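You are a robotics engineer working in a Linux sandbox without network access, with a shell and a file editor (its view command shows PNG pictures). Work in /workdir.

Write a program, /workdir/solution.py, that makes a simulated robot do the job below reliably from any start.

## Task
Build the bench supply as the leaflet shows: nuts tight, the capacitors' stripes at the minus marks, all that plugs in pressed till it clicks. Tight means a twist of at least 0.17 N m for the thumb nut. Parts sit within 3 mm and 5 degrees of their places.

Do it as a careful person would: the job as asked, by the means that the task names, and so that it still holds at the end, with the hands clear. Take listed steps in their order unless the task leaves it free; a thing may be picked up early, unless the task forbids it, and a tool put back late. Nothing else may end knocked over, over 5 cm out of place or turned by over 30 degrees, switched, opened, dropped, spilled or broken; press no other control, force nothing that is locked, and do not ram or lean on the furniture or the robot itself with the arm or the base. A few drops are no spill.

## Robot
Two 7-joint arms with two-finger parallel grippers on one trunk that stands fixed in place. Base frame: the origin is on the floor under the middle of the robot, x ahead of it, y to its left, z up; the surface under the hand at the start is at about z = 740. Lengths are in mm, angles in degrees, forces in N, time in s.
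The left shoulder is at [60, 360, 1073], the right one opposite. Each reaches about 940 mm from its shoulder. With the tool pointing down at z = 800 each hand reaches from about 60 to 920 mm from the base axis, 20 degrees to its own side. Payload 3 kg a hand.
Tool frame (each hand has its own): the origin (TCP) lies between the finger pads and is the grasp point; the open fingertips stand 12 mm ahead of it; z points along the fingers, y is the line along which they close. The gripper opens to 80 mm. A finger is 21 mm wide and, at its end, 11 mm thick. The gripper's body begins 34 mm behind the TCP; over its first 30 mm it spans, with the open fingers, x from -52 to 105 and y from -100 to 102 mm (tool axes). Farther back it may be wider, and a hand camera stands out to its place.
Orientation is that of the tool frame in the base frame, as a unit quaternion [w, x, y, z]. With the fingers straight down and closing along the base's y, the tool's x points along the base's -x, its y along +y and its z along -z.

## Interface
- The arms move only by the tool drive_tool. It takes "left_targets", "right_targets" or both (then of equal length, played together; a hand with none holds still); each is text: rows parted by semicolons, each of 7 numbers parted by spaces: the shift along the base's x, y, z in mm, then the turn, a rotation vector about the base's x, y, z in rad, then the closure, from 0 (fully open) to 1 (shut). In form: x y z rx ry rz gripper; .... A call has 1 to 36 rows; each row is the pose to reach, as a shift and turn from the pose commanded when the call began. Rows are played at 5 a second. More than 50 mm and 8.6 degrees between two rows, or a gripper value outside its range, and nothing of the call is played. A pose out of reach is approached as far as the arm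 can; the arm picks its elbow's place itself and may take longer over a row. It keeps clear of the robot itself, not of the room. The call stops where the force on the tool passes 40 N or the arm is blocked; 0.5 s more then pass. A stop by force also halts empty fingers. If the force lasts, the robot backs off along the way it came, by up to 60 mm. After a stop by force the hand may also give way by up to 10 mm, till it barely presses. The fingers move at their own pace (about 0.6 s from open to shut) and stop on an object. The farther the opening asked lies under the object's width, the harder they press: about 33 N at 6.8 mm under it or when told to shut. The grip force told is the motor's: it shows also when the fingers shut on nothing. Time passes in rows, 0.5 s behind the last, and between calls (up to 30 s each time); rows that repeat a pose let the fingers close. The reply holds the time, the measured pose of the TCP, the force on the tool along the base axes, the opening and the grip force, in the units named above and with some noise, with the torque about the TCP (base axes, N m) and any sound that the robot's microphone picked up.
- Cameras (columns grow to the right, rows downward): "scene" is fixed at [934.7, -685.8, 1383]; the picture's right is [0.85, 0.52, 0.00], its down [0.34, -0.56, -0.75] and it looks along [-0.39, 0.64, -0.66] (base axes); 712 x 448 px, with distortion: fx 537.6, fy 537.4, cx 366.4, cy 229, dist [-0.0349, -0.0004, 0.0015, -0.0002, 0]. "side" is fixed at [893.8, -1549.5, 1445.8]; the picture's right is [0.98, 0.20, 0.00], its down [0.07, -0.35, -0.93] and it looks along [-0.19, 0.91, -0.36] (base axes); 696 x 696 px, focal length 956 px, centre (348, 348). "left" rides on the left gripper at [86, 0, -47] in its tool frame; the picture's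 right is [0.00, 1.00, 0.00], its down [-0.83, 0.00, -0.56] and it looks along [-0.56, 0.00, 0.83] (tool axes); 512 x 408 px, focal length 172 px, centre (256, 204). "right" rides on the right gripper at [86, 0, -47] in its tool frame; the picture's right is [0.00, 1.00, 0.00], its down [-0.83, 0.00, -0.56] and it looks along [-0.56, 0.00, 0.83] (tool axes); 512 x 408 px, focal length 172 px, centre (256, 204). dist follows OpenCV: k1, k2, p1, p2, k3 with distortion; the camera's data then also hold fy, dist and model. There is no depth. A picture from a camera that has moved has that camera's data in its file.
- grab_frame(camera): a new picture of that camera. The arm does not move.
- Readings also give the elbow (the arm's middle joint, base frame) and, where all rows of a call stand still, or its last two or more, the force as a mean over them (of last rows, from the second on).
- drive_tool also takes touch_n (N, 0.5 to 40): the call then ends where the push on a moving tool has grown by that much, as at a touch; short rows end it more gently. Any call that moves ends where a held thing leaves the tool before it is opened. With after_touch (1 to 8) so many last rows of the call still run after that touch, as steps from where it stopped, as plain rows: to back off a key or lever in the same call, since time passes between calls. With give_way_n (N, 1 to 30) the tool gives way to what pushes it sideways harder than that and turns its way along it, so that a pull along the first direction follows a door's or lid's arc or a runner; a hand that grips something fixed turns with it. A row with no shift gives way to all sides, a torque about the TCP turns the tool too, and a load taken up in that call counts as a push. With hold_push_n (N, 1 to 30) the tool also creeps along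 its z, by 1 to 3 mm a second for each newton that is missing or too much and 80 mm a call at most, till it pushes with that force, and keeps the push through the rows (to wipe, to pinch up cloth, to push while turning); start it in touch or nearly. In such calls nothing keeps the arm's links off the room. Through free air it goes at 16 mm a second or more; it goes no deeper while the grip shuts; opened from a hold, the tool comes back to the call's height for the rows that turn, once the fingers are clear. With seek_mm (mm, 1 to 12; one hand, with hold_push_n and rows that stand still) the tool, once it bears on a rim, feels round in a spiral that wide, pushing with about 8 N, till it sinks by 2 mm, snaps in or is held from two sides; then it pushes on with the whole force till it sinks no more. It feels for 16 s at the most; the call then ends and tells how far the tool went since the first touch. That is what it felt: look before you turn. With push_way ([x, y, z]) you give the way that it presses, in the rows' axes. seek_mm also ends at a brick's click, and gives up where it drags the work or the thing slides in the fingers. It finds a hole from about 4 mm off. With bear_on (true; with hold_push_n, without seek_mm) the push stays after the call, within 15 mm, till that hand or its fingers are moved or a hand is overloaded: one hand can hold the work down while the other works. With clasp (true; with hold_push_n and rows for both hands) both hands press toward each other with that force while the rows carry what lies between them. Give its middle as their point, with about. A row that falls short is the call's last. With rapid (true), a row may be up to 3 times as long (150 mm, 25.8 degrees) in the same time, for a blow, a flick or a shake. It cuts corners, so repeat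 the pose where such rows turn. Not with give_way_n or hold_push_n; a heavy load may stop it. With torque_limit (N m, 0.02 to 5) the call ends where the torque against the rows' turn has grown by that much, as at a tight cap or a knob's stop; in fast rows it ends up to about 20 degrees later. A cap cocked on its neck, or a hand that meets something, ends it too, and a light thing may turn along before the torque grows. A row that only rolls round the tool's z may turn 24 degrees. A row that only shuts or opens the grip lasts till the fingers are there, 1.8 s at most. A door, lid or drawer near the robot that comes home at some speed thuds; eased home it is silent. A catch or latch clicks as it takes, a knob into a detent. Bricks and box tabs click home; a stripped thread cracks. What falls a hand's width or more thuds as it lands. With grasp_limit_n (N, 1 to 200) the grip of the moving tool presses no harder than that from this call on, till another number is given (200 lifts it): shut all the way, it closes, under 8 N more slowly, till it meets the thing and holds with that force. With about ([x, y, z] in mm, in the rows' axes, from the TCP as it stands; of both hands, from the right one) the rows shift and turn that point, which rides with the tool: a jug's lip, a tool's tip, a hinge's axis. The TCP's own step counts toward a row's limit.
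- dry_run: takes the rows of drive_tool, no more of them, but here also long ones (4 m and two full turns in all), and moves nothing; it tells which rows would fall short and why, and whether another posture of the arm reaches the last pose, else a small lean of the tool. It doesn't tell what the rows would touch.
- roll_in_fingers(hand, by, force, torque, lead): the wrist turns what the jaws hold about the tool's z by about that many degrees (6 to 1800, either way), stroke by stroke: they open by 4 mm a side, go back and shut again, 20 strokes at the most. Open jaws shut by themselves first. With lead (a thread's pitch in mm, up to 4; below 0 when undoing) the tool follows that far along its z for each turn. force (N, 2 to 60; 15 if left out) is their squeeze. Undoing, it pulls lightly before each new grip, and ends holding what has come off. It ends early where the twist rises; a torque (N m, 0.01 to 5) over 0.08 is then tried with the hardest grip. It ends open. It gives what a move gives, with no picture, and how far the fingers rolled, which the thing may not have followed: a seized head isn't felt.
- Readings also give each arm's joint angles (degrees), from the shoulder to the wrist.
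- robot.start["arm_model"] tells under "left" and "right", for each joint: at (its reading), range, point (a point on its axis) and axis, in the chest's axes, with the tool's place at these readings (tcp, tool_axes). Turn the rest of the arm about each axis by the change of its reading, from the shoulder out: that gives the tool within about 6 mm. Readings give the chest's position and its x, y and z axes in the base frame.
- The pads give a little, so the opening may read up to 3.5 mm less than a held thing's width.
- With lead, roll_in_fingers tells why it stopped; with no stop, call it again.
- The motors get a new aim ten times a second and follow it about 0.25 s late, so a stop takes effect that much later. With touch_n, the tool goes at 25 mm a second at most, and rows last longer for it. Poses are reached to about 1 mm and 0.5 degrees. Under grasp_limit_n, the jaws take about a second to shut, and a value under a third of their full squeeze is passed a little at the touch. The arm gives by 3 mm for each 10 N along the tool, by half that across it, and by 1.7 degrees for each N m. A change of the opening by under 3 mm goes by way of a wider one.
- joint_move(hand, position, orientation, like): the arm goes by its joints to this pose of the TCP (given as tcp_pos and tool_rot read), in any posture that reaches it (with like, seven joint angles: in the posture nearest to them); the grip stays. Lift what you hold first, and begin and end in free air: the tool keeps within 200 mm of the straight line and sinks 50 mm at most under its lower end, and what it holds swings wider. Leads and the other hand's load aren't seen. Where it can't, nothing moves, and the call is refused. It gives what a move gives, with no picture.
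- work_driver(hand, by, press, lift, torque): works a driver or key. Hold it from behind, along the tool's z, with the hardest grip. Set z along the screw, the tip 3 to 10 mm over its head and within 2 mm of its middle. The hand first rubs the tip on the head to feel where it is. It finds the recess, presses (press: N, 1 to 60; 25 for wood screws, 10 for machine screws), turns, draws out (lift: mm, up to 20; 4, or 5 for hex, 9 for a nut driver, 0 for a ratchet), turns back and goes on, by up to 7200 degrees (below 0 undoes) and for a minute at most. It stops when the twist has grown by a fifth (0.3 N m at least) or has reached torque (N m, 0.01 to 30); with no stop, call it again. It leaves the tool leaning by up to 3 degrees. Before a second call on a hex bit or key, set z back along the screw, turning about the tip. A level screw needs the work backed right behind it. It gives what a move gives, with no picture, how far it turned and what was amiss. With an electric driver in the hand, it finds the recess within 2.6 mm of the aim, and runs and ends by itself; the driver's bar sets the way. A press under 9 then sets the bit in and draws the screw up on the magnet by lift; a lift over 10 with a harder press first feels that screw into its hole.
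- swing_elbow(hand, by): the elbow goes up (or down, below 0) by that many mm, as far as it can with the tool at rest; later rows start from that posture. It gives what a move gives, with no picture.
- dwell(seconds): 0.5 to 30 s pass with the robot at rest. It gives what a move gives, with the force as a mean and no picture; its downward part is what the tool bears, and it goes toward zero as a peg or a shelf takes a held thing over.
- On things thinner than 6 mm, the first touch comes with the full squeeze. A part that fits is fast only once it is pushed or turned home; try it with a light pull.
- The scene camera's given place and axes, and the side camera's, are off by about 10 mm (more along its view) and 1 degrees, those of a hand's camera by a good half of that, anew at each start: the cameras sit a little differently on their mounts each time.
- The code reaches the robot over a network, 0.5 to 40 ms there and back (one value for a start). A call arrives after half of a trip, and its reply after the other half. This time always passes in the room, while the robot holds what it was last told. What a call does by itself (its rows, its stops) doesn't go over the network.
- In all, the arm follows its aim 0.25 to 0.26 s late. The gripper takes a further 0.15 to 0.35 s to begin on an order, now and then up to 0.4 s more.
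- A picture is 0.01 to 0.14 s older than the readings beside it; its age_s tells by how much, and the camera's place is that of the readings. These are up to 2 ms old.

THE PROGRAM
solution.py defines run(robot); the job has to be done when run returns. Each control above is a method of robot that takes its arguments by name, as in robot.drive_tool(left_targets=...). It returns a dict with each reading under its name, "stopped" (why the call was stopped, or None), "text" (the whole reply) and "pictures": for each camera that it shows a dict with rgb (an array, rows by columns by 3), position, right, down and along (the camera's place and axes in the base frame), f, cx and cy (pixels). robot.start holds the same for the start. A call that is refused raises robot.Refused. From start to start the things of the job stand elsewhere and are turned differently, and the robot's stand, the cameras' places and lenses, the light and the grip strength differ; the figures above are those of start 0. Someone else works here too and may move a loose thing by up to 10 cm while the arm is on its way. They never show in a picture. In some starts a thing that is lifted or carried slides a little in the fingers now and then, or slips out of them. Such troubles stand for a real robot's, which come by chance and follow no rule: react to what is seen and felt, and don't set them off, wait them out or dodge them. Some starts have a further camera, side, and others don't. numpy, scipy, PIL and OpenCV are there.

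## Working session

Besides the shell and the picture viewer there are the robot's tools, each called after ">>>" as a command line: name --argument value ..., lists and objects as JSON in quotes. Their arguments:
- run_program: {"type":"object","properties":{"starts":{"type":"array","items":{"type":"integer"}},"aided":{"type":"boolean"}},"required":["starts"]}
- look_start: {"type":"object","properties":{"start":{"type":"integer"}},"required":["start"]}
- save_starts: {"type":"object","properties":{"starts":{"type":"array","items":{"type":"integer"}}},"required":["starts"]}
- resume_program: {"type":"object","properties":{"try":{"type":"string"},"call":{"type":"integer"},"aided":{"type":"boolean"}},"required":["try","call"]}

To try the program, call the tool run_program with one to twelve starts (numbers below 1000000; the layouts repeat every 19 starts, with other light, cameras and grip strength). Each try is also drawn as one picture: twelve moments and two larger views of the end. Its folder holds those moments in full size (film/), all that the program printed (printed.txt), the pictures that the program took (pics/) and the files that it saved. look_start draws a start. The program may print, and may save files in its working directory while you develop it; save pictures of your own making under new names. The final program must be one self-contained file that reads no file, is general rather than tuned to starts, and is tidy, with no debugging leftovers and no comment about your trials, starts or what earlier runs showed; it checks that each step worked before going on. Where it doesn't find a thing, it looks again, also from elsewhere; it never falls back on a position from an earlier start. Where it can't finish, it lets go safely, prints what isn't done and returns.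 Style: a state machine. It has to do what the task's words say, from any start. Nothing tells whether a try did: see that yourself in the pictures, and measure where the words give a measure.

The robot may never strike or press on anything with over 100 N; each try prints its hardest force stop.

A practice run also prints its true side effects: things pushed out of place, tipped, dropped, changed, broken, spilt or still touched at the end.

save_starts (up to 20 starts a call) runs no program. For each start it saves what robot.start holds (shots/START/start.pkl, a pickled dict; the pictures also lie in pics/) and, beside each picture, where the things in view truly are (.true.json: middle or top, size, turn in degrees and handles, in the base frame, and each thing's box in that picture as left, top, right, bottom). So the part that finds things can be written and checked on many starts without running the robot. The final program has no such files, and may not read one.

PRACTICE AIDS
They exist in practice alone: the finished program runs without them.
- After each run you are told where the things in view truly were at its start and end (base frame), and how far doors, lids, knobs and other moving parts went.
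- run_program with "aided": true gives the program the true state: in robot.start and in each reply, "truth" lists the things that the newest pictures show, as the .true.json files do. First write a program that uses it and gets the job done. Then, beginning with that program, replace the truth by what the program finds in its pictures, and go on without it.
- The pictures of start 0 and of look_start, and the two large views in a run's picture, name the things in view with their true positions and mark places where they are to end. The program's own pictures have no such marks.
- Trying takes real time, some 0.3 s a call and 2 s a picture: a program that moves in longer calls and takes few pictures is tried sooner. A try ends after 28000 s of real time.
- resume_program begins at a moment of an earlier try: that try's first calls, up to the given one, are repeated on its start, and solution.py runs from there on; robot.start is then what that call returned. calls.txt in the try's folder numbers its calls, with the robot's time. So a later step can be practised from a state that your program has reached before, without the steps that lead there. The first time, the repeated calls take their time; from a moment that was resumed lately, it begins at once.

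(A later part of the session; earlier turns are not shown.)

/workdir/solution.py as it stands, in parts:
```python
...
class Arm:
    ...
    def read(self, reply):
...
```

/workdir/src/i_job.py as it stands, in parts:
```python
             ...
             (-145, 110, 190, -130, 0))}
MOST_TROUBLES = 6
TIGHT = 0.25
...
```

```bash
cd /workdir && cat dev/hook.py dev/trace.py dev/mk.py dev/mock.py dev/d3.py dev/off.py dev/lg.sh dev/lg2.sh
```

```text
import pickle, time, os
def log(*a): print(*a,file=open('log.txt','a'))
def fmt(T): return '[%.1f %.1f %.1f | yaw %.1f tilt %.1f]'%(T[0,3],T[1,3],T[2,3]-TABLE,yaw_of(T if T[2,2]>0 else T@turn('y',180)),tilt_of(T if T[2,2]>0 else T@turn('y',180)))
import re
class Spy:
    def __init__(s,r): s.r=r;s.start=r.start;s.Refused=r.Refused;s.n=0;s.truth=r.start.get('truth')
    def __getattr__(s,k):
        f=getattr(s.r,k)
        def g(**kw):
            rep=f(**kw)
            if k!='dry_run': s.n+=1
            if rep.get('truth'): s.truth=rep['truth']
            if k=='grab_frame': return rep
            h=kw.get('hand') or ('left' if 'left_targets' in kw else 'right' if 'right_targets' in kw else None)
            o={a:b for a,b in kw.items() if not a.endswith('targets') and a!='hand'}
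            ex=[l for l in rep['text'].split('\n') if not re.match(r'(time|left|right|chest)[ _:]',l)]
            rows=kw.get(f'{h}_targets','').split(';')
            if h and 'time' in rep:
                print(h,rep[h+'_tcp_pos'],rep[h+'_tool_rot'],rep[h+'_joint angles'],rep[h+'_elbow'],file=open('joints.txt','a'))
                p=rep[h+'_tcp_pos'];log('   #%d t=%.0f %s %s n=%d last=%s %s -> %.1f %.1f %.1f F%s M%s op %.1f g %.0f %s'%(s.n,rep['time'],k[:5],h[0],len(rows),[round(float(v),1) for v in rows[-1].split()[:3]],o or '',p[0],p[1],p[2]-TABLE,rep[h+'_wrist_force'],rep[h+'_moment'],rep[h+'_opening'],rep[h+'_grasp_force'],' / '.join(ex)))
            else: log('   #%d'%s.n,k,o,rep['text'].replace('\n',' / ')[:400])
            return rep
        return g
_look=Arm.look;_cnt=[0]
def _look2(self):
    v=_look(self);_cnt[0]+=1;v.name='w%03d_%s'%(_cnt[0],self.side)
    pickle.dump(dict(rgb=v.rgb,told=v.told,tool=v.tool,opening=v.opening,pose=v.pose,f=v.focal,bench=v.bench_colour),open(v.name+'.pkl','wb'));log('   look',v.name);return v
Arm.look=_look2
def overlay(v,things,name=None,others=(),k=4):
    px=np.vstack([edge_pixels(v,t.kind,t.pose,[o for o in list(things)+list(others) if o is not t])[1] for t in things])
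    if not len(px): return
    lo=np.maximum(px.min(0)-14,0).astype(int);hi=(px.max(0)+14).astype(int);k=min(500/(hi-lo)[0],400/(hi-lo)[1])
    im=cv2.resize(v.rgb[lo[1]:hi[1],lo[0]:hi[0],::-1],None,fx=k,fy=k,interpolation=cv2.INTER_CUBIC)
    for a in px: cv2.circle(im,tuple(((a-lo+.5)*k-.5).round().astype(int).tolist()),1,(255,0,255),-1)
    im=im[::-1,::-1].copy()
    if name: cv2.putText(im,name,(3,14),0,.5,(0,255,255),1);cv2.imwrite('o_%s.png'%name,im)
    return im
def B(u,w,z): return np.array([(u+w)*.70711,(w-u)*.70711,z])
TR={'supply chassis':('CHASSIS',0),'ring transformer':('RING',0),'clamp disc':('DISC',0),'board spacer':('SPACER',0),'regulator board':('BOARD',12),'cooling fan':('FAN',0),'thumb nut':('NUT',0),'smoothing capacitor':('CAPACITOR',11),'square rectifier':('RECTIFIER',11),'cube relay':('RELAY',32),'fuse carrier':('FUSE',32),'heat sink':('SINK',32)}
def from_truth(tr): return [Thing(globals()[TR[t['name']][0]],placed(*t['centre'][:2],TABLE+TR[t['name']][1],t['yaw'])) for t in tr if t['name'] in TR]
_depth=[0]
def _wrap_state(name):
    f=getattr(Job,name)
    def g(self,*a):
        t0=time.process_time();log('>>',name,self.todo[0].kind.name if self.todo else '')
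        try: r=f(self,*a)
        except Exception as e: log('!! TROUBLE',name,repr(e));raise
        if name=='choose' and self.plan:
            p=self.plan;log('plan',p.thing.kind.name,p.step.fixing.name,p.arm.side,'score %.2f ease %.2f/%.2f tip %s w %s skew %s lean %s yaw %.0f->%.0f open %s/%s cpu %.0f'%(p.score,p.pick.ease,p.end.ease,p.grip.tip,p.grip.width,p.grip.skew,p.lean,p.pick.stance[3],p.end.stance[3],round(p.pick.opening),round(p.end.opening),time.process_time()-t0),fmt(p.thing.pose))
        if name in('survey','search'):
            log('stock',[(t.kind.name,fmt(t.pose)) for t in self.bench.things if t.base is None],'missing',[k.name for k in self.bench.missing()],'cpu %.0f'%(time.process_time()-t0),'call',self.robot.n)
        if name in('survey','search','check'):
            b=self.bench;pickle.dump(dict(key=self.robot.start['left_tcp_pos'],things=[(t.kind.name,t.pose,b.things.index(t.base) if t.base else None) for t in b.things],leaflet=b.leaflet,cleared=b.cleared,mounts={a.side:a.mount for a in self.arms},colours={a.side:a.bench_colour for a in self.arms},todo=len(self.todo),arm=self.arm.side,rested=bool(self.todo and self.todo[0].rested)),open('st_%03d.pkl'%self.robot.n,'wb'))
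        return r
    setattr(Job,name,g)
for _s in State:
    if _s is not State.DONE: _wrap_state(_s.value)
import sys
_fit=fit
def fit(kind,pose,views,others=(),freedom=None,axes=None,**k):
    p,q=_fit(kind,pose,views,others,freedom,axes,**k);who=sys._getframe(1).f_code.co_name
    if who.startswith('check'):
        A=axes if axes is not None else pose;d=(p[:3,3]-pose[:3,3])@A[:3,:3];r=np.degrees(twist(pose,p))@A[:3,:3]
        log('fit',who,kind.name,d.round(1),r.round(1),'%.2f'%q)
    return p,q
_judge=judge
def judge(kind,pose,views,others):
    p,q=_judge(kind,pose,views,others);who=sys._getframe(1).f_code.co_name
    if who in('pick','check'): log('judge',who,kind.name,(inverse(pose)@p)[:3,3].round(1),'%.1f'%wrap(yaw_of(p)-yaw_of(pose)),'%.2f'%q)
    return p,q
_drive=Arm.drive;_job=[None]
def _drive2(self,*a,**k):
    r=_drive(self,*a,**k);j=_job[0]
    if j and j.held is not None and j.plan and ('touch_n' in k or 'hold_push_n' in k):
        e=inverse(j.base().pose@j.plan.seat)@self.pose@j.held;log('      err',e[:3,3].round(1),np.degrees(twist(np.eye(4),e)).round(1))
    return r
Arm.drive=_drive2
def make_job(robot):
    j=_job[0]=Job(Spy(robot))
    near=[S for S in globals().get('STATES',[]) if np.linalg.norm(np.array(S['key'])-robot.start['left_tcp_pos'])<2 or robot.start['time']>1]
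    if near:
        S=near[0];K={v.name:v for v in globals().values() if isinstance(v,Kind)};T=[Thing(K[n],p) for n,p,_ in S['things']]
        for t,(_,_,i) in zip(T,S['things']): t.base=None if i is None else T[i]
        b=j.bench=Bench(T[0]);b.things=T;b.leaflet=S['leaflet'];b.cleared=S['cleared'];j.todo=j.todo[len(j.todo)-S['todo']:];j.todo[0].rested=S['rested']
        for a in j.arms: a.mount=S['mounts'][a.side];a.bench_colour=S['colours'][a.side]
        j.arms.sort(key=lambda a:a.side!=S['arm']);j.survey=lambda:State.CHOOSE
        if robot.start['time']<1:
            for a in j.arms: a.glide(a.home)
    return j
def run(robot):
    j=make_job(robot);j.run();log('END',len(j.todo),j.sounds)
import sys,glob,base64,zlib,pickle,re
s=''.join(open(f).read() for f in sorted(glob.glob('/workdir/src/*.py')))
S=[]
for a in sys.argv[1:]:
    if a.endswith('.pkl'):
        d=pickle.load(open(a,'rb'))
        if 'key' not in d: d['key']=pickle.load(open('/workdir/shots/%s/start.pkl'%re.search(r'start(\d+)',a)[1],'rb'))['left_tcp_pos']
        S.append(d)
    else: s+='\n'+open(f'/workdir/dev/{a}.py').read()
if S: s+='\nimport base64,zlib,pickle\nSTATES=pickle.loads(zlib.decompress(base64.b64decode(%r)))\n'%base64.b64encode(zlib.compress(pickle.dumps(S)))
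open('/workdir/solution.py','w').write(s.rstrip()+'\n')
# smoke test: kinematic fake robot, vision stubbed after a real survey replay
import os,sys
exec(open('/workdir/dev/off.py').read())
os.makedirs('/tmp/mock',exist_ok=True)
S=pickle.load(open(sys.argv[1],'rb'));st0=pickle.load(open('shots/1/start.pkl','rb'));os.chdir('/tmp/mock');open('log.txt','w')
_f=fit
def fit(kind,pose,views,*a,**k): _f(kind,pose,views,*a,**k);return pose,.9
_j=judge
def judge(kind,pose,views,others): _j(kind,pose,views,others);return pose,.9
class R:
    class Refused(Exception): pass
    start=st0
    def __init__(s): s.a={h:Arm(s,h,[]) for h in('left','right')};s.p={h:s.a[h].home for h in s.a};s.o={h:80 for h in s.a};s.t=0;s.n=0;s.start=dict(st0,**s.rep())
    def rep(s,text='',stopped=None):
        d=dict(text=text,stopped=stopped,time=s.t)
        for h,p in s.p.items():
            q=Rotation.from_matrix(p[:3,:3]).as_quat();d.update({h+'_tcp_pos':p[:3,3].tolist(),h+'_tool_rot':[q[3],*q[:3]],h+'_opening':s.o[h],h+'_wrist_force':[0,0,0],h+'_moment':[0,0,0],h+'_grasp_force':0})
        return d
    def dry_run(s,**k): return dict(text='every row is in reach')
    def grab_frame(s,camera): return dict(pictures=st0['pictures'],text='')
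    def drive_tool(s,**k):
        h='left' if 'left_targets' in k else 'right';rows=np.array([[float(v) for v in r.split()] for r in k[h+'_targets'].split(';')]);assert len(rows)<=36
        P=[s.p[h]]
        for r in rows: q=spin(r[3:6])@s.p[h];q[:3,3]=s.p[h][:3,3]+r[:3];P.append(q)
        for a,b in zip(P,P[1:]):
            roll=abs(twist(a,b)@a[:3,2])>.999*np.linalg.norm(twist(a,b))
            assert distance(a,b)<50*(3 if k.get('rapid') else 1) and angle(a,b)<(25.8 if k.get('rapid') else 24 if roll else 8.6),(distance(a,b),angle(a,b),k)
        s.p[h]=P[-1];s.t+=len(rows)*.2+.5;j=_job[0];c=rows[-1][6];s.o[h]=80*(1-c) if c<1 else j.plan.grip.width-1;text=''
        if k.get('touch_n',0)>6: text='heard: snap'
        if 'torque_limit' in k:
            s.n+=1
            if s.n%10 in(9,0): return s.rep('the torque grew by the amount asked','t')
        return s.rep(text)
exec(open('/workdir/dev/trace.py').read())
STATES=[dict(key=[350,400,1050],things=[(e[0],e[1],None) for e in S['things']],leaflet=S['leaflet'],cleared=[],mounts=S['mounts'],colours=S['colours'],todo=19,arm='left',rested=False)]
r=R();run(r);print('time',r.t,open('log.txt').read()[-200:])
exec(open('/workdir/dev/off.py').read())
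import time
class R:
    start=pickle.load(open('shots/1/start.pkl','rb'));Refused=KeyError
    def dry_run(**k): return dict(text='')
for f in sys.argv[1:]:
    S=pickle.load(open(f,'rb'));T=[Thing(KINDS[e[0]],e[1]) for e in S['things']]
    j=Job(R);b=j.bench=Bench(T[0]);b.things=T;b.leaflet=S['leaflet'];o=[];t0=time.time()
    for t in b.all(CAPACITOR): t.pose=placed(*t.pose[:3,3],-45)
    for a in j.arms: a.pose=a.home
    while j.todo:
        st=j.todo[0]
        try: j.choose()
        except Trouble: o.append('%s NONE'%st.kind.name[:4]);t=b.loose(st.kind)[0];t.base=b.all(st.base)[0];t.pose=t.base.pose@st.seat;j.todo.pop(0);continue
        p=j.plan;t=p.thing;o.append('%s%s %s%.2f%s%s%s'%('REST-' if p.step is not st else '',st.kind.name[:4],p.arm.side[0],p.score,'/%d'%p.lean if p.lean else '','^%d'%p.grip.tip if p.grip.cost else '','s%d'%p.grip.skew if p.grip.skew else ''))
        if abs(t.pose[2,3]-TABLE)<1: b.cleared.append(t.pose[:3,3])
        t.pose=j.base().pose@p.seat;p.arm.pose=t.pose@p.grasp
        if p.step is st: t.base=j.base();j.todo.pop(0)
        else: st.rested=True
    print(f[6:-4],'%.0fs'%(time.time()-t0),'; '.join(o))
import glob,sys,os,json
sys.path.insert(0,'/workdir/dev')
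for _f in sorted(glob.glob('/workdir/src/*.py')): exec(compile(open(_f).read(),_f,'exec'))
exec(open('/workdir/dev/hook.py').read())
from mont import mont
def loadview(f,mount=None):
    d=pickle.load(open(f,'rb'))
    if 'told' in d:
        T=d['told'];v=View(dict(rgb=d['rgb'],f=d['f'],cx=256,cy=204,position=T[:3,3],right=T[:3,0],down=T[:3,1],along=T[:3,2]),d['tool'],d['opening'],inverse(T)@d['pose'] if mount is None else mount,d.get('bench',np.zeros(3)))
    else:
        w,x,y,z=d['rot'];T=shift(*d['tcp']);T[:3,:3]=Rotation.from_quat([x,y,z,w]).as_matrix();v=View(d,T,d.get('opening') or 80,mount,np.zeros(3))
    v.name=os.path.basename(f)[:-4];return v
def oldviews(d):
    V={}
    for h in('left','right'):
        x=np.load(f'{d}/cal_{h}.npy');V[h]=[loadview(f,shift(*x[:3])@spin(x[3:])) for f in sorted(glob.glob(f'{d}/v*_{h}.pkl'))]
    return V
def W(run,n,mount=None): return loadview(glob.glob(f'/workdir/runs/{run}/w{n:03d}_*.pkl')[0],mount)
def show(run,ns,cols=3,k=1,crop=None):
    ims=[]
    for n in ns:
        v=W(run,n);im=v.rgb[::-1,::-1,::-1]
        if crop: im=im[crop[1]:crop[3],crop[0]:crop[2]]
        im=cv2.resize(im,None,fx=k,fy=k,interpolation=cv2.INTER_CUBIC);cv2.putText(im,v.name,(3,14),0,.5,(0,255,255),1);ims.append(im)
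    mont(ims,cols,'/workdir/dev/a.png')
KINDS={v.name:v for v in list(globals().values()) if isinstance(v,Kind)}
def ortho(V,F,half,z,step=1.0,things=()):
    A=Area(V,F,half,step);P=A.points(z).astype(np.float32);tot=0;ws=1e-9
    for v in V:
        px=v.project(P);w=(v.worth(P)*v.shows(px))**2;tot=tot+v.sample(px)*w[...,None]*np.exp(5-v.bench_colour[2])**(1 if v.bench_colour[2] else 0);ws=ws+w
    im=(tot/ws[...,None]).clip(0,255).astype(np.uint8)[...,::-1].copy()
    for t in things:
        for p in carry(inverse(F)@t.pose,t.kind.outline[:,:3]): cv2.circle(im,(int(round((p[0]+half[0])/step)),int(round((p[1]+half[1])/step))),0,(255,0,255),-1)
    return im[::-1].copy()
#!/bin/bash
# compact log view
sed -e 's/stopped in row \([0-9]*\) ([a-z]* hand): the force on the tool changed by as much as was asked; the commanded pose now lies on the row.s line, as far along as the tool got/TOUCH@\1/' -e 's/(the readings are from after the stop)//' -e 's/; the commanded pose is now the measured one//' -e "s/'//g" -e 's/stops so far[^/]*//' -e 's/, push_way: \[0, 0, -1\]//' -e 's/ M\[[^]]*\]//' -e 's/drive //' -e 's/last=//' -e 's/^ *//' "$@" | grep -v '^look' | awk '/^err/{printf " %s",$0;next}{printf "\n%s",$0}' | tr -s ' '
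#!/bin/bash
# very compact log: plans, fits, insert moves, troubles
/workdir/dev/lg.sh "$1" | awk '/^>> /{st=$2} /^plan|^!!|^judge|^END|^stock/{print;next} /^fit/{print;next} st=="insert"&&/^#/{print;next} /stopped|left the tool|heard|out of reach/&&st!="fasten"{print}' | sed -e 's/^#\([0-9]*\) t=[0-9]* [lr] n=[0-9]* \[[^]]*\]/#\1/' -e 's/ -> [-0-9.]* [-0-9.]* [-0-9.]* F/ F/' -e 's/ g [0-9]* / /' -e 's/{touch_n: /{t/' -e 's/hold_push_n: /p/' -e 's/fit check_//' -e 's/the [a-z]* tool went since the first touch://' -e 's/stopped in row [0-9]* ([a-z]* hand)://' -e 's/\[ /[/g' | cut -c1-${2:-170}
```

```bash
cd /workdir && export OMP_NUM_THREADS=1 && sed -i 's/^for f in sys.argv\[1:\]:/Job.use=lambda s,a:None\nfor f in sys.argv[1:]:/' dev/d3.py && (time python3 dev/mock.py dev/b_014_start0.pkl) 2>&1 | tail -8; ls runs/01[5-8]*/st_0[34]*.pkl
```

```text
    self.read(self.robot.drive_tool(**self.rows(poses[first:first + MOST_ROWS], closures), **options))
              ~~~~~~~~~~~~~~~~~~~~~^^^^^^^^^^^^^^^^^^^^^^^^^^^^^^^^^^^^^^^^^^^^^^^^^^^^^^^^^^^^^^^^^^
  File "<string>", line 19, in g
KeyError: 'left_joint angles'

real	0m0.962s
user	0m0.788s
sys	0m0.097s
runs/016_start0/st_039.pkl
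runs/016_start1/st_039.pkl
runs/016_start4/st_039.pkl
runs/016_start8/st_039.pkl
runs/017_start0/st_039.pkl
runs/017_start2/st_039.pkl
runs/017_start3/st_039.pkl
runs/017_start5/st_039.pkl
runs/018_start0/st_040.pkl
runs/018_start2/st_040.pkl
runs/018_start3/st_030.pkl
runs/018_start3/st_048.pkl
runs/018_start5/st_040.pkl
```

```bash
cd /workdir && export OMP_NUM_THREADS=1 && sed -i "s/h+'_grasp_force':0})/h+'_grasp_force':0,h+'_joint angles':[],h+'_elbow':[]})/" dev/mock.py && (time python3 dev/mock.py dev/b_014_start0.pkl) 2>&1 | tail -8; (python3 dev/d3.py runs/016_start*/st_039.pkl &  python3 dev/d3.py runs/017_start*/st_039.pkl dev/b_005_start10.pkl; wait)
```

```text
time 732.8999999999988   #442 t=733 drive r n=29 last=[-308.7, -254.1, 199.1]  -> 350.0 -400.0 310.0 F[0, 0, 0] M[0, 0, 0] op 32.2 g 0 
END 0 ['snap', 'snap', 'snap', 'snap', 'snap', 'snap', 'snap', 'snap', 'snap', 'snap']


real	1m14.166s
user	1m13.245s
sys	0m0.446s
16_start0/st_039 58s spac r0.96; spac r0.97; tran r0.03; boar r0.97; clam r0.99; thum r0.99; thum r0.98; thum r0.97; capa r0.97; capa r0.73/-17^24; rela r0.98; rect r0.98; fuse r0.91/10; heat r0.97; fan r0.83/-17; pane r0.95; mete r0.46/17^22; red  l0.26/-24^8; blue r0.40/-38^8
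16_start1/st_039 39s spac r0.96; spac r0.97; tran r0.03; boar r0.97; clam r0.99; thum r0.99; thum r0.97; thum r0.97; capa r0.97; capa r0.71/17^24; rela r0.98; rect r0.94; fuse r0.89/-10; heat r0.97; REST-fan r0.38/-38^27s-24; fan r0.94; pane r0.95; mete r0.59/-24; red  r0.81/-24; blue r0.18/-38
16_start4/st_039 24s spac r0.96; spac r0.97; tran r0.03; boar r0.96; clam r0.99; thum r0.99; thum r0.98; thum r0.98; capa r0.97; capa r0.72/-17^24; rela r0.98; rect r0.98; fuse r0.91/10; heat r0.97; fan r0.92/10; pane r0.95; mete r0.58/-24; red  r0.92/-10; blue r0.83/-24
16_start8/st_039 29s spac r0.96; spac r0.97; tran r0.03; boar r0.96; clam r0.99; thum r0.99; thum r0.98; thum r0.97; capa r0.97; capa r0.71/-17^24; rela r0.98; rect r0.98; fuse r0.91/10; heat r0.97; REST-fan r-0.22/-45^27s-24; fan r0.95; pane r0.95; mete r0.71/10; red  r0.74/-31; blue r0.80/-24
17_start0/st_039 51s spac r0.96; spac r0.97; tran r0.03; boar r0.97; clam r0.99; thum r0.99; thum r0.98; thum r0.97; capa r0.97; capa r0.72/-17^24; rela r0.98; rect r0.98; fuse r0.91/10; heat r0.97; fan r0.84/-17; pane r0.95; mete r0.46/17^22; red  l0.45/-24^8; blue r0.40/-38^8
17_start2/st_039 66s spac r0.96; spac r0.98; tran r0.03; boar r0.96; clam r0.99; thum r0.99; thum r0.97; thum r0.97; capa r0.97; capa r0.74/-17^24; rela r0.98; rect r0.98; fuse r0.89/-10; heat r0.97; REST-fan r0.46/17; fan r0.96; pane r0.95; mete r0.60/-17^22; red  r0.90/-10; blue r0.32/-38^8
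17_start3/st_039 29s spac r0.96; spac r0.97; tran r0.03; boar r0.96; clam r0.99; thum r0.99; thum r0.98; thum r0.97; capa r0.97; capa r0.71/17^24; rela r0.98; rect r0.89; fuse r0.91/10; heat r0.97; fan r0.86/-10; pane r0.95; mete r0.64/17^22; red  r0.77/-24; blue r0.08/-38^8
17_start5/st_039 27s spac r0.96; spac r0.96; tran r0.03; boar r0.96; clam r0.99; thum r0.99; thum r0.98; thum r0.97; capa r0.97; capa r0.73/-17^24; rela r0.98; rect r0.98; fuse r0.91/10; heat r0.97; REST-fan r0.69/-38; fan r0.97; pane r0.95; mete r0.57/-24; red  r0.76/-31; blue r0.90/-10
005_start10 41s spac r0.96; spac r0.97; tran r0.03; boar r0.97; clam r0.99; thum r0.99; thum r0.98; thum r0.97; capa r0.97; capa r0.73/-17^24; rela r0.98; rect r0.98; fuse r0.89/-10; heat r0.97; fan r0.88/-17; pane r0.95; mete r0.07/17; red  r0.77/-10^8; blue r0.74/-31
```

```bash
cd /workdir && export OMP_NUM_THREADS=1 && python3 - <<'E'
import re
s=open('dev/hook.py').read()
s=s.replace("bench=v.bench_colour),open(v.name","bench=v.bench_colour,truth=self.robot.truth if hasattr(self.robot,'n') else None),open(v.name")
open('dev/hook.py','w').write(s)
s=open('src/i_job.py').read()
s=s.replace("MOST_TROUBLES = 6","MOST_TROUBLES = 3")
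open('src/i_job.py','w').write(s)
E
python3 dev/mk.py hook trace && python3 -c "import ast;ast.parse(open('solution.py').read())"
```

```text
(no output)
```

>>> run_program --starts '[6,9,11,12,14]' --aided true

```text
start 6: the program ran to its end; ended at 983 s after 520 calls; force stops 0; side effects: none; picture: runs/019_start6/film.png
truly, at the start (base frame, mm): supply chassis middle [610.0, -56.0, 774.0], turned -46.0 degrees; ring transformer middle [361.0, 83.0, 755.0], turned -49.0 degrees; clamp disc middle [427.0, 46.0, 746.0], turned -45.0 degrees; board spacer middle [526.0, 108.0, 747.0], turned -77.0 degrees; board spacer middle [467.0, 151.0, 747.0], turned -71.0 degrees; regulator board middle [576.0, 187.0, 757.0], turned -45.0 degrees; cooling fan middle [866.0, -321.0, 760.0], turned -53.0 degrees; thumb nut middle [442.0, 217.0, 748.0], turned -51.0 degrees; thumb nut middle [420.0, 119.0, 748.0], turned -58.0 degrees; thumb nut middle [480.0, 85.0, 748.0], turned -21.0 degrees; smoothing capacitor middle [732.0, -286.0, 765.0], turned -45.0 degrees; smoothing capacitor middle [770.0, -325.0, 765.0], turned -45.0 degrees; square rectifier middle [694.0, -248.0, 755.0], turned -45.0 degrees; cube relay middle [750.0, -192.0, 780.0], turned -45.0 degrees; fuse carrier middle [786.0, -228.0, 765.0], turned -45.0 degrees; heat sink middle [824.0, -265.0, 791.0], turned -45.0 degrees
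truly, at the end (base frame, mm): supply chassis middle [610.0, -57.0, 774.0], turned -46.0 degrees; ring transformer middle [574.0, 42.0, 765.0], turned -54.0 degrees; clamp disc middle [574.0, 42.0, 786.0], turned -68.0 degrees; board spacer middle [497.0, -3.0, 756.0], turned -94.0 degrees; board spacer middle [609.0, -119.0, 756.0], turned -123.0 degrees; regulator board middle [552.0, -61.0, 768.0], turned -46.0 degrees; cooling fan middle [669.0, -58.0, 774.0], turned -46.0 degrees; thumb nut middle [575.0, 42.0, 800.0], turned -104.0 degrees; thumb nut middle [609.0, -118.0, 773.0], turned -132.0 degrees; thumb nut middle [497.0, -3.0, 773.0], turned -20.0 degrees; smoothing capacitor middle [544.0, -47.0, 789.0], turned -46.0 degrees; smoothing capacitor middle [562.0, -71.0, 787.0], turned -46.0 degrees; square rectifier middle [521.0, -29.0, 777.0], turned -46.0 degrees; cube relay middle [583.0, -92.0, 781.0], turned -46.0 degrees; fuse carrier middle [613.0, 4.0, 776.0], turned -44.0 degrees; heat sink middle [613.0, -27.0, 777.0], turned -89.0 degrees
insert: the red knob did not go in
insert: the red knob did not go in
insert: the red knob did not go in
insert: the red knob did not go in
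give_up: the arm was stopped on its way
not done: step 10, the red knob that is pressed in till it clicks
not done: step 10, the blue knob that is pressed in till it clicks

start 9: the program ran to its end; ended at 933 s after 497 calls; force stops 0; side effects: none; picture: runs/019_start9/film.png
truly, at the start (base frame, mm): supply chassis middle [581.0, -73.0, 774.0], turned -50.0 degrees; ring transformer middle [357.0, 88.0, 755.0], turned -40.0 degrees; clamp disc middle [429.0, 32.0, 746.0], turned -52.0 degrees; board spacer middle [554.0, 138.0, 747.0], turned -41.0 degrees; board spacer middle [489.0, 156.0, 747.0], turned -16.0 degrees; regulator board middle [576.0, 187.0, 757.0], turned -45.0 degrees; cooling fan middle [890.0, -266.0, 760.0], turned -20.0 degrees; thumb nut middle [406.0, 152.0, 748.0], turned -49.0 degrees; thumb nut middle [442.0, 99.0, 748.0], turned -56.0 degrees; thumb nut middle [504.0, 96.0, 748.0], turned -41.0 degrees; smoothing capacitor middle [732.0, -286.0, 765.0], turned -45.0 degrees; smoothing capacitor middle [770.0, -325.0, 765.0], turned -45.0 degrees; square rectifier middle [694.0, -248.0, 755.0], turned -45.0 degrees; cube relay middle [750.0, -192.0, 780.0], turned -45.0 degrees; fuse carrier middle [786.0, -228.0, 765.0], turned -45.0 degrees; heat sink middle [824.0, -265.0, 791.0], turned -45.0 degrees
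truly, at the end (base frame, mm): supply chassis middle [578.0, -74.0, 774.0], turned -50.0 degrees; ring transformer middle [551.0, 27.0, 765.0], turned -54.0 degrees; clamp disc middle [551.0, 27.0, 786.0], turned -70.0 degrees; board spacer middle [471.0, -11.0, 756.0], turned -36.0 degrees; board spacer middle [573.0, -135.0, 756.0], turned -66.0 degrees; regulator board middle [522.0, -74.0, 768.0], turned -50.0 degrees; cooling fan middle [640.0, -78.0, 769.0], turned -50.0 degrees; thumb nut middle [551.0, 27.0, 800.0], turned -98.0 degrees; thumb nut middle [470.0, -11.0, 773.0], turned -45.0 degrees; thumb nut middle [573.0, -134.0, 773.0], turned -94.0 degrees; smoothing capacitor middle [513.0, -62.0, 787.0], turned -50.0 degrees; smoothing capacitor middle [531.0, -84.0, 787.0], turned -50.0 degrees; square rectifier middle [493.0, -39.0, 777.0], turned -50.0 degrees; cube relay middle [551.0, -107.0, 781.0], turned -50.0 degrees; fuse carrier middle [586.0, -13.0, 776.0], turned -45.0 degrees; heat sink middle [611.0, -43.0, 776.0], turned -50.0 degrees
insert: the panel did not go in
insert: the panel did not go in
insert: the panel did not go in
insert: the panel did not go in
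not done: step 8, the panel that is pressed in till it clicks
not done: step 9, the meter that is set in its window and pushed home
not done: step 10, the red knob that is pressed in till it clicks
not done: step 10, the blue knob that is pressed in till it clicks

start 11: the program ran to its end; ended at 634 s after 343 calls; force stops 0; side effects: none; picture: runs/019_start11/film.png
truly, at the start (base frame, mm): supply chassis middle [600.0, -72.0, 774.0], turned -51.0 degrees; ring transformer middle [389.0, 93.0, 755.0], turned -39.0 degrees; clamp disc middle [424.0, 12.0, 746.0], turned -54.0 degrees; board spacer middle [460.0, 227.0, 747.0], turned -21.0 degrees; board spacer middle [494.0, 148.0, 747.0], turned -22.0 degrees; regulator board middle [576.0, 187.0, 757.0], turned -45.0 degrees; cooling fan middle [920.0, -167.0, 760.0], turned -44.0 degrees; thumb nut middle [422.0, 152.0, 748.0], turned -40.0 degrees; thumb nut middle [460.0, 117.0, 748.0], turned -31.0 degrees; thumb nut middle [541.0, 115.0, 748.0], turned -49.0 degrees; smoothing capacitor middle [732.0, -286.0, 765.0], turned -45.0 degrees; smoothing capacitor middle [770.0, -325.0, 765.0], turned -45.0 degrees; square rectifier middle [694.0, -248.0, 755.0], turned -45.0 degrees; cube relay middle [750.0, -192.0, 780.0], turned -45.0 degrees; fuse carrier middle [786.0, -228.0, 765.0], turned -45.0 degrees; heat sink middle [824.0, -265.0, 791.0], turned -45.0 degrees
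truly, at the end (base frame, mm): supply chassis middle [600.0, -72.0, 774.0], turned -51.0 degrees; ring transformer middle [574.0, 29.0, 765.0], turned -9.0 degrees; clamp disc middle [575.0, 29.0, 786.0], turned -73.0 degrees; board spacer middle [593.0, -133.0, 756.0], turned -79.0 degrees; board spacer middle [494.0, -8.0, 756.0], turned -16.0 degrees; regulator board middle [543.0, -71.0, 768.0], turned -51.0 degrees; cooling fan middle [920.0, -167.0, 760.0], turned -44.0 degrees; thumb nut middle [593.0, -133.0, 773.0], turned -120.0 degrees; thumb nut middle [493.0, -8.0, 773.0], turned -37.0 degrees; thumb nut middle [388.0, 95.0, 750.0], turned -17.0 degrees; smoothing capacitor middle [732.0, -286.0, 765.0], turned -45.0 degrees; smoothing capacitor middle [770.0, -325.0, 765.0], turned -45.0 degrees; square rectifier middle [694.0, -248.0, 755.0], turned -45.0 degrees; cube relay middle [750.0, -192.0, 780.0], turned -45.0 degrees; fuse carrier middle [786.0, -228.0, 765.0], turned -45.0 degrees; heat sink middle [824.0, -265.0, 791.0], turned -45.0 degrees
carry: the arm was stopped on its way
pick: the thumb nut is no longer where it was
pick: the thumb nut is no longer where it was
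insert: the thumb nut did not go in
insert: the thumb nut did not go in
not done: step 4, the thumb nut that is screwed down a stud
not done: step 5, the capacitor that is pressed in till it clicks
not done: step 5, the capacitor that is pressed in till it clicks
not done: step 6, the relay that is pressed in till it clicks
not done: step 6, the rectifier that is pressed in till it clicks
not done: step 7, the fuse carrier that is pressed in till it clicks
not done: step 7, the heat sink that is pressed in till it clicks
not done: step 7, the fan that slides into its place
not done: step 8, the panel that is pressed in till it clicks
not done: step 9, the meter that is set in its window and pushed home
not done: step 10, the red knob that is pressed in till it clicks
not done: step 10, the blue knob that is pressed in till it clicks

start 12: the program ran to its end; ended at 1180 s after 644 calls; force stops 0; side effects: psu amp is still touched; picture: runs/019_start12/film.png
truly, at the start (base frame, mm): supply chassis middle [600.0, -52.0, 774.0], turned -48.0 degrees; ring transformer middle [366.0, 99.0, 755.0], turned -58.0 degrees; clamp disc middle [405.0, 32.0, 746.0], turned -39.0 degrees; board spacer middle [464.0, 223.0, 747.0], turned -55.0 degrees; board spacer middle [528.0, 122.0, 747.0], turned -75.0 degrees; regulator board middle [576.0, 187.0, 757.0], turned -45.0 degrees; cooling fan middle [927.0, -207.0, 760.0], turned -66.0 degrees; thumb nut middle [414.0, 185.0, 748.0], turned -48.0 degrees; thumb nut middle [453.0, 139.0, 748.0], turned -61.0 degrees; thumb nut middle [480.0, 95.0, 748.0], turned -44.0 degrees; smoothing capacitor middle [732.0, -286.0, 765.0], turned -45.0 degrees; smoothing capacitor middle [770.0, -325.0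, 765.0], turned -45.0 degrees; square rectifier middle [694.0, -248.0, 755.0], turned -45.0 degrees; cube relay middle [750.0, -192.0, 780.0], turned -45.0 degrees; fuse carrier middle [786.0, -228.0, 765.0], turned -45.0 degrees; heat sink middle [824.0, -265.0, 791.0], turned -45.0 degrees
truly, at the end (base frame, mm): supply chassis middle [600.0, -53.0, 774.0], turned -48.0 degrees; ring transformer middle [570.0, 47.0, 765.0], turned -74.0 degrees; clamp disc middle [569.0, 46.0, 786.0], turned -57.0 degrees; board spacer middle [597.0, -115.0, 756.0], turned -120.0 degrees; board spacer middle [496.0, 13.0, 756.0], turned -98.0 degrees; regulator board middle [543.0, -54.0, 768.0], turned -48.0 degrees; cooling fan middle [662.0, -56.0, 769.0], turned -47.0 degrees; thumb nut middle [570.0, 47.0, 800.0], turned -99.0 degrees; thumb nut middle [597.0, -114.0, 773.0], turned -142.0 degrees; thumb nut middle [490.0, 5.0, 773.0], turned -50.0 degrees; smoothing capacitor middle [533.0, -43.0, 788.0], turned -48.0 degrees; smoothing capacitor middle [552.0, -64.0, 788.0], turned -48.0 degrees; square rectifier middle [513.0, -20.0, 777.0], turned -48.0 degrees; cube relay middle [572.0, -87.0, 781.0], turned -48.0 degrees; fuse carrier middle [606.0, 8.0, 776.0], turned -60.0 degrees; heat sink middle [632.0, -21.0, 776.0], turned -48.0 degrees
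insert: the spacer did not go in
insert: the spacer did not go in
pick: the rectifier is no longer where it was
pick: the rectifier is no longer where it was
pick: the rectifier is no longer where it was
insert: the panel did not go in
insert: the panel did not go in
insert: the blue knob did not go in
insert: the blue knob did not go in
carry: the arm was stopped on its way
carry: the arm was stopped on its way
give_up: the arm was stopped on its way
not done: step 10, the blue knob that is pressed in till it clicks

start 14: the program ran to its end; ended at 1278 s after 710 calls; force stops 0; side effects: none; picture: runs/019_start14/film.png
truly, at the start (base frame, mm): supply chassis middle [602.0, -76.0, 774.0], turned -47.0 degrees; ring transformer middle [370.0, 83.0, 755.0], turned -53.0 degrees; clamp disc middle [412.0, 15.0, 746.0], turned -82.0 degrees; board spacer middle [468.0, 216.0, 747.0], turned -39.0 degrees; board spacer middle [504.0, 72.0, 747.0], turned -59.0 degrees; regulator board middle [576.0, 187.0, 757.0], turned -45.0 degrees; cooling fan middle [860.0, -317.0, 760.0], turned -58.0 degrees; thumb nut middle [403.0, 148.0, 748.0], turned -28.0 degrees; thumb nut middle [477.0, 120.0, 748.0], turned -43.0 degrees; thumb nut middle [534.0, 109.0, 748.0], turned -23.0 degrees; smoothing capacitor middle [732.0, -286.0, 765.0], turned -45.0 degrees; smoothing capacitor middle [770.0, -325.0, 765.0], turned -45.0 degrees; square rectifier middle [694.0, -248.0, 755.0], turned -45.0 degrees; cube relay middle [750.0, -192.0, 780.0], turned -45.0 degrees; fuse carrier middle [786.0, -228.0, 765.0], turned -45.0 degrees; heat sink middle [824.0, -265.0, 791.0], turned -45.0 degrees
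truly, at the end (base frame, mm): supply chassis middle [602.0, -76.0, 774.0], turned -47.0 degrees; ring transformer middle [568.0, 24.0, 765.0], turned -68.0 degrees; clamp disc middle [569.0, 23.0, 786.0], turned -101.0 degrees; board spacer middle [600.0, -137.0, 756.0], turned -112.0 degrees; board spacer middle [491.0, -19.0, 756.0], turned -67.0 degrees; regulator board middle [545.0, -78.0, 768.0], turned -47.0 degrees; cooling fan middle [664.0, -77.0, 769.0], turned -47.0 degrees; thumb nut middle [569.0, 23.0, 800.0], turned -84.0 degrees; thumb nut middle [490.0, -20.0, 773.0], turned -41.0 degrees; thumb nut middle [599.0, -137.0, 773.0], turned -89.0 degrees; smoothing capacitor middle [535.0, -67.0, 787.0], turned -47.0 degrees; smoothing capacitor middle [555.0, -88.0, 787.0], turned -47.0 degrees; square rectifier middle [514.0, -45.0, 777.0], turned -47.0 degrees; cube relay middle [575.0, -110.0, 781.0], turned -47.0 degrees; fuse carrier middle [606.0, -15.0, 776.0], turned -45.0 degrees; heat sink middle [632.0, -44.0, 776.0], turned -47.0 degrees
insert: the rectifier did not go in
carry: the arm was stopped on its way
press: a catch has not clicked
press: a catch has not clicked
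press: a catch has not clicked
not done: step 9, the meter that is set in its window and pushed home
not done: step 10, the red knob that is pressed in till it clicks
not done: step 10, the blue knob that is pressed in till it clicks
```

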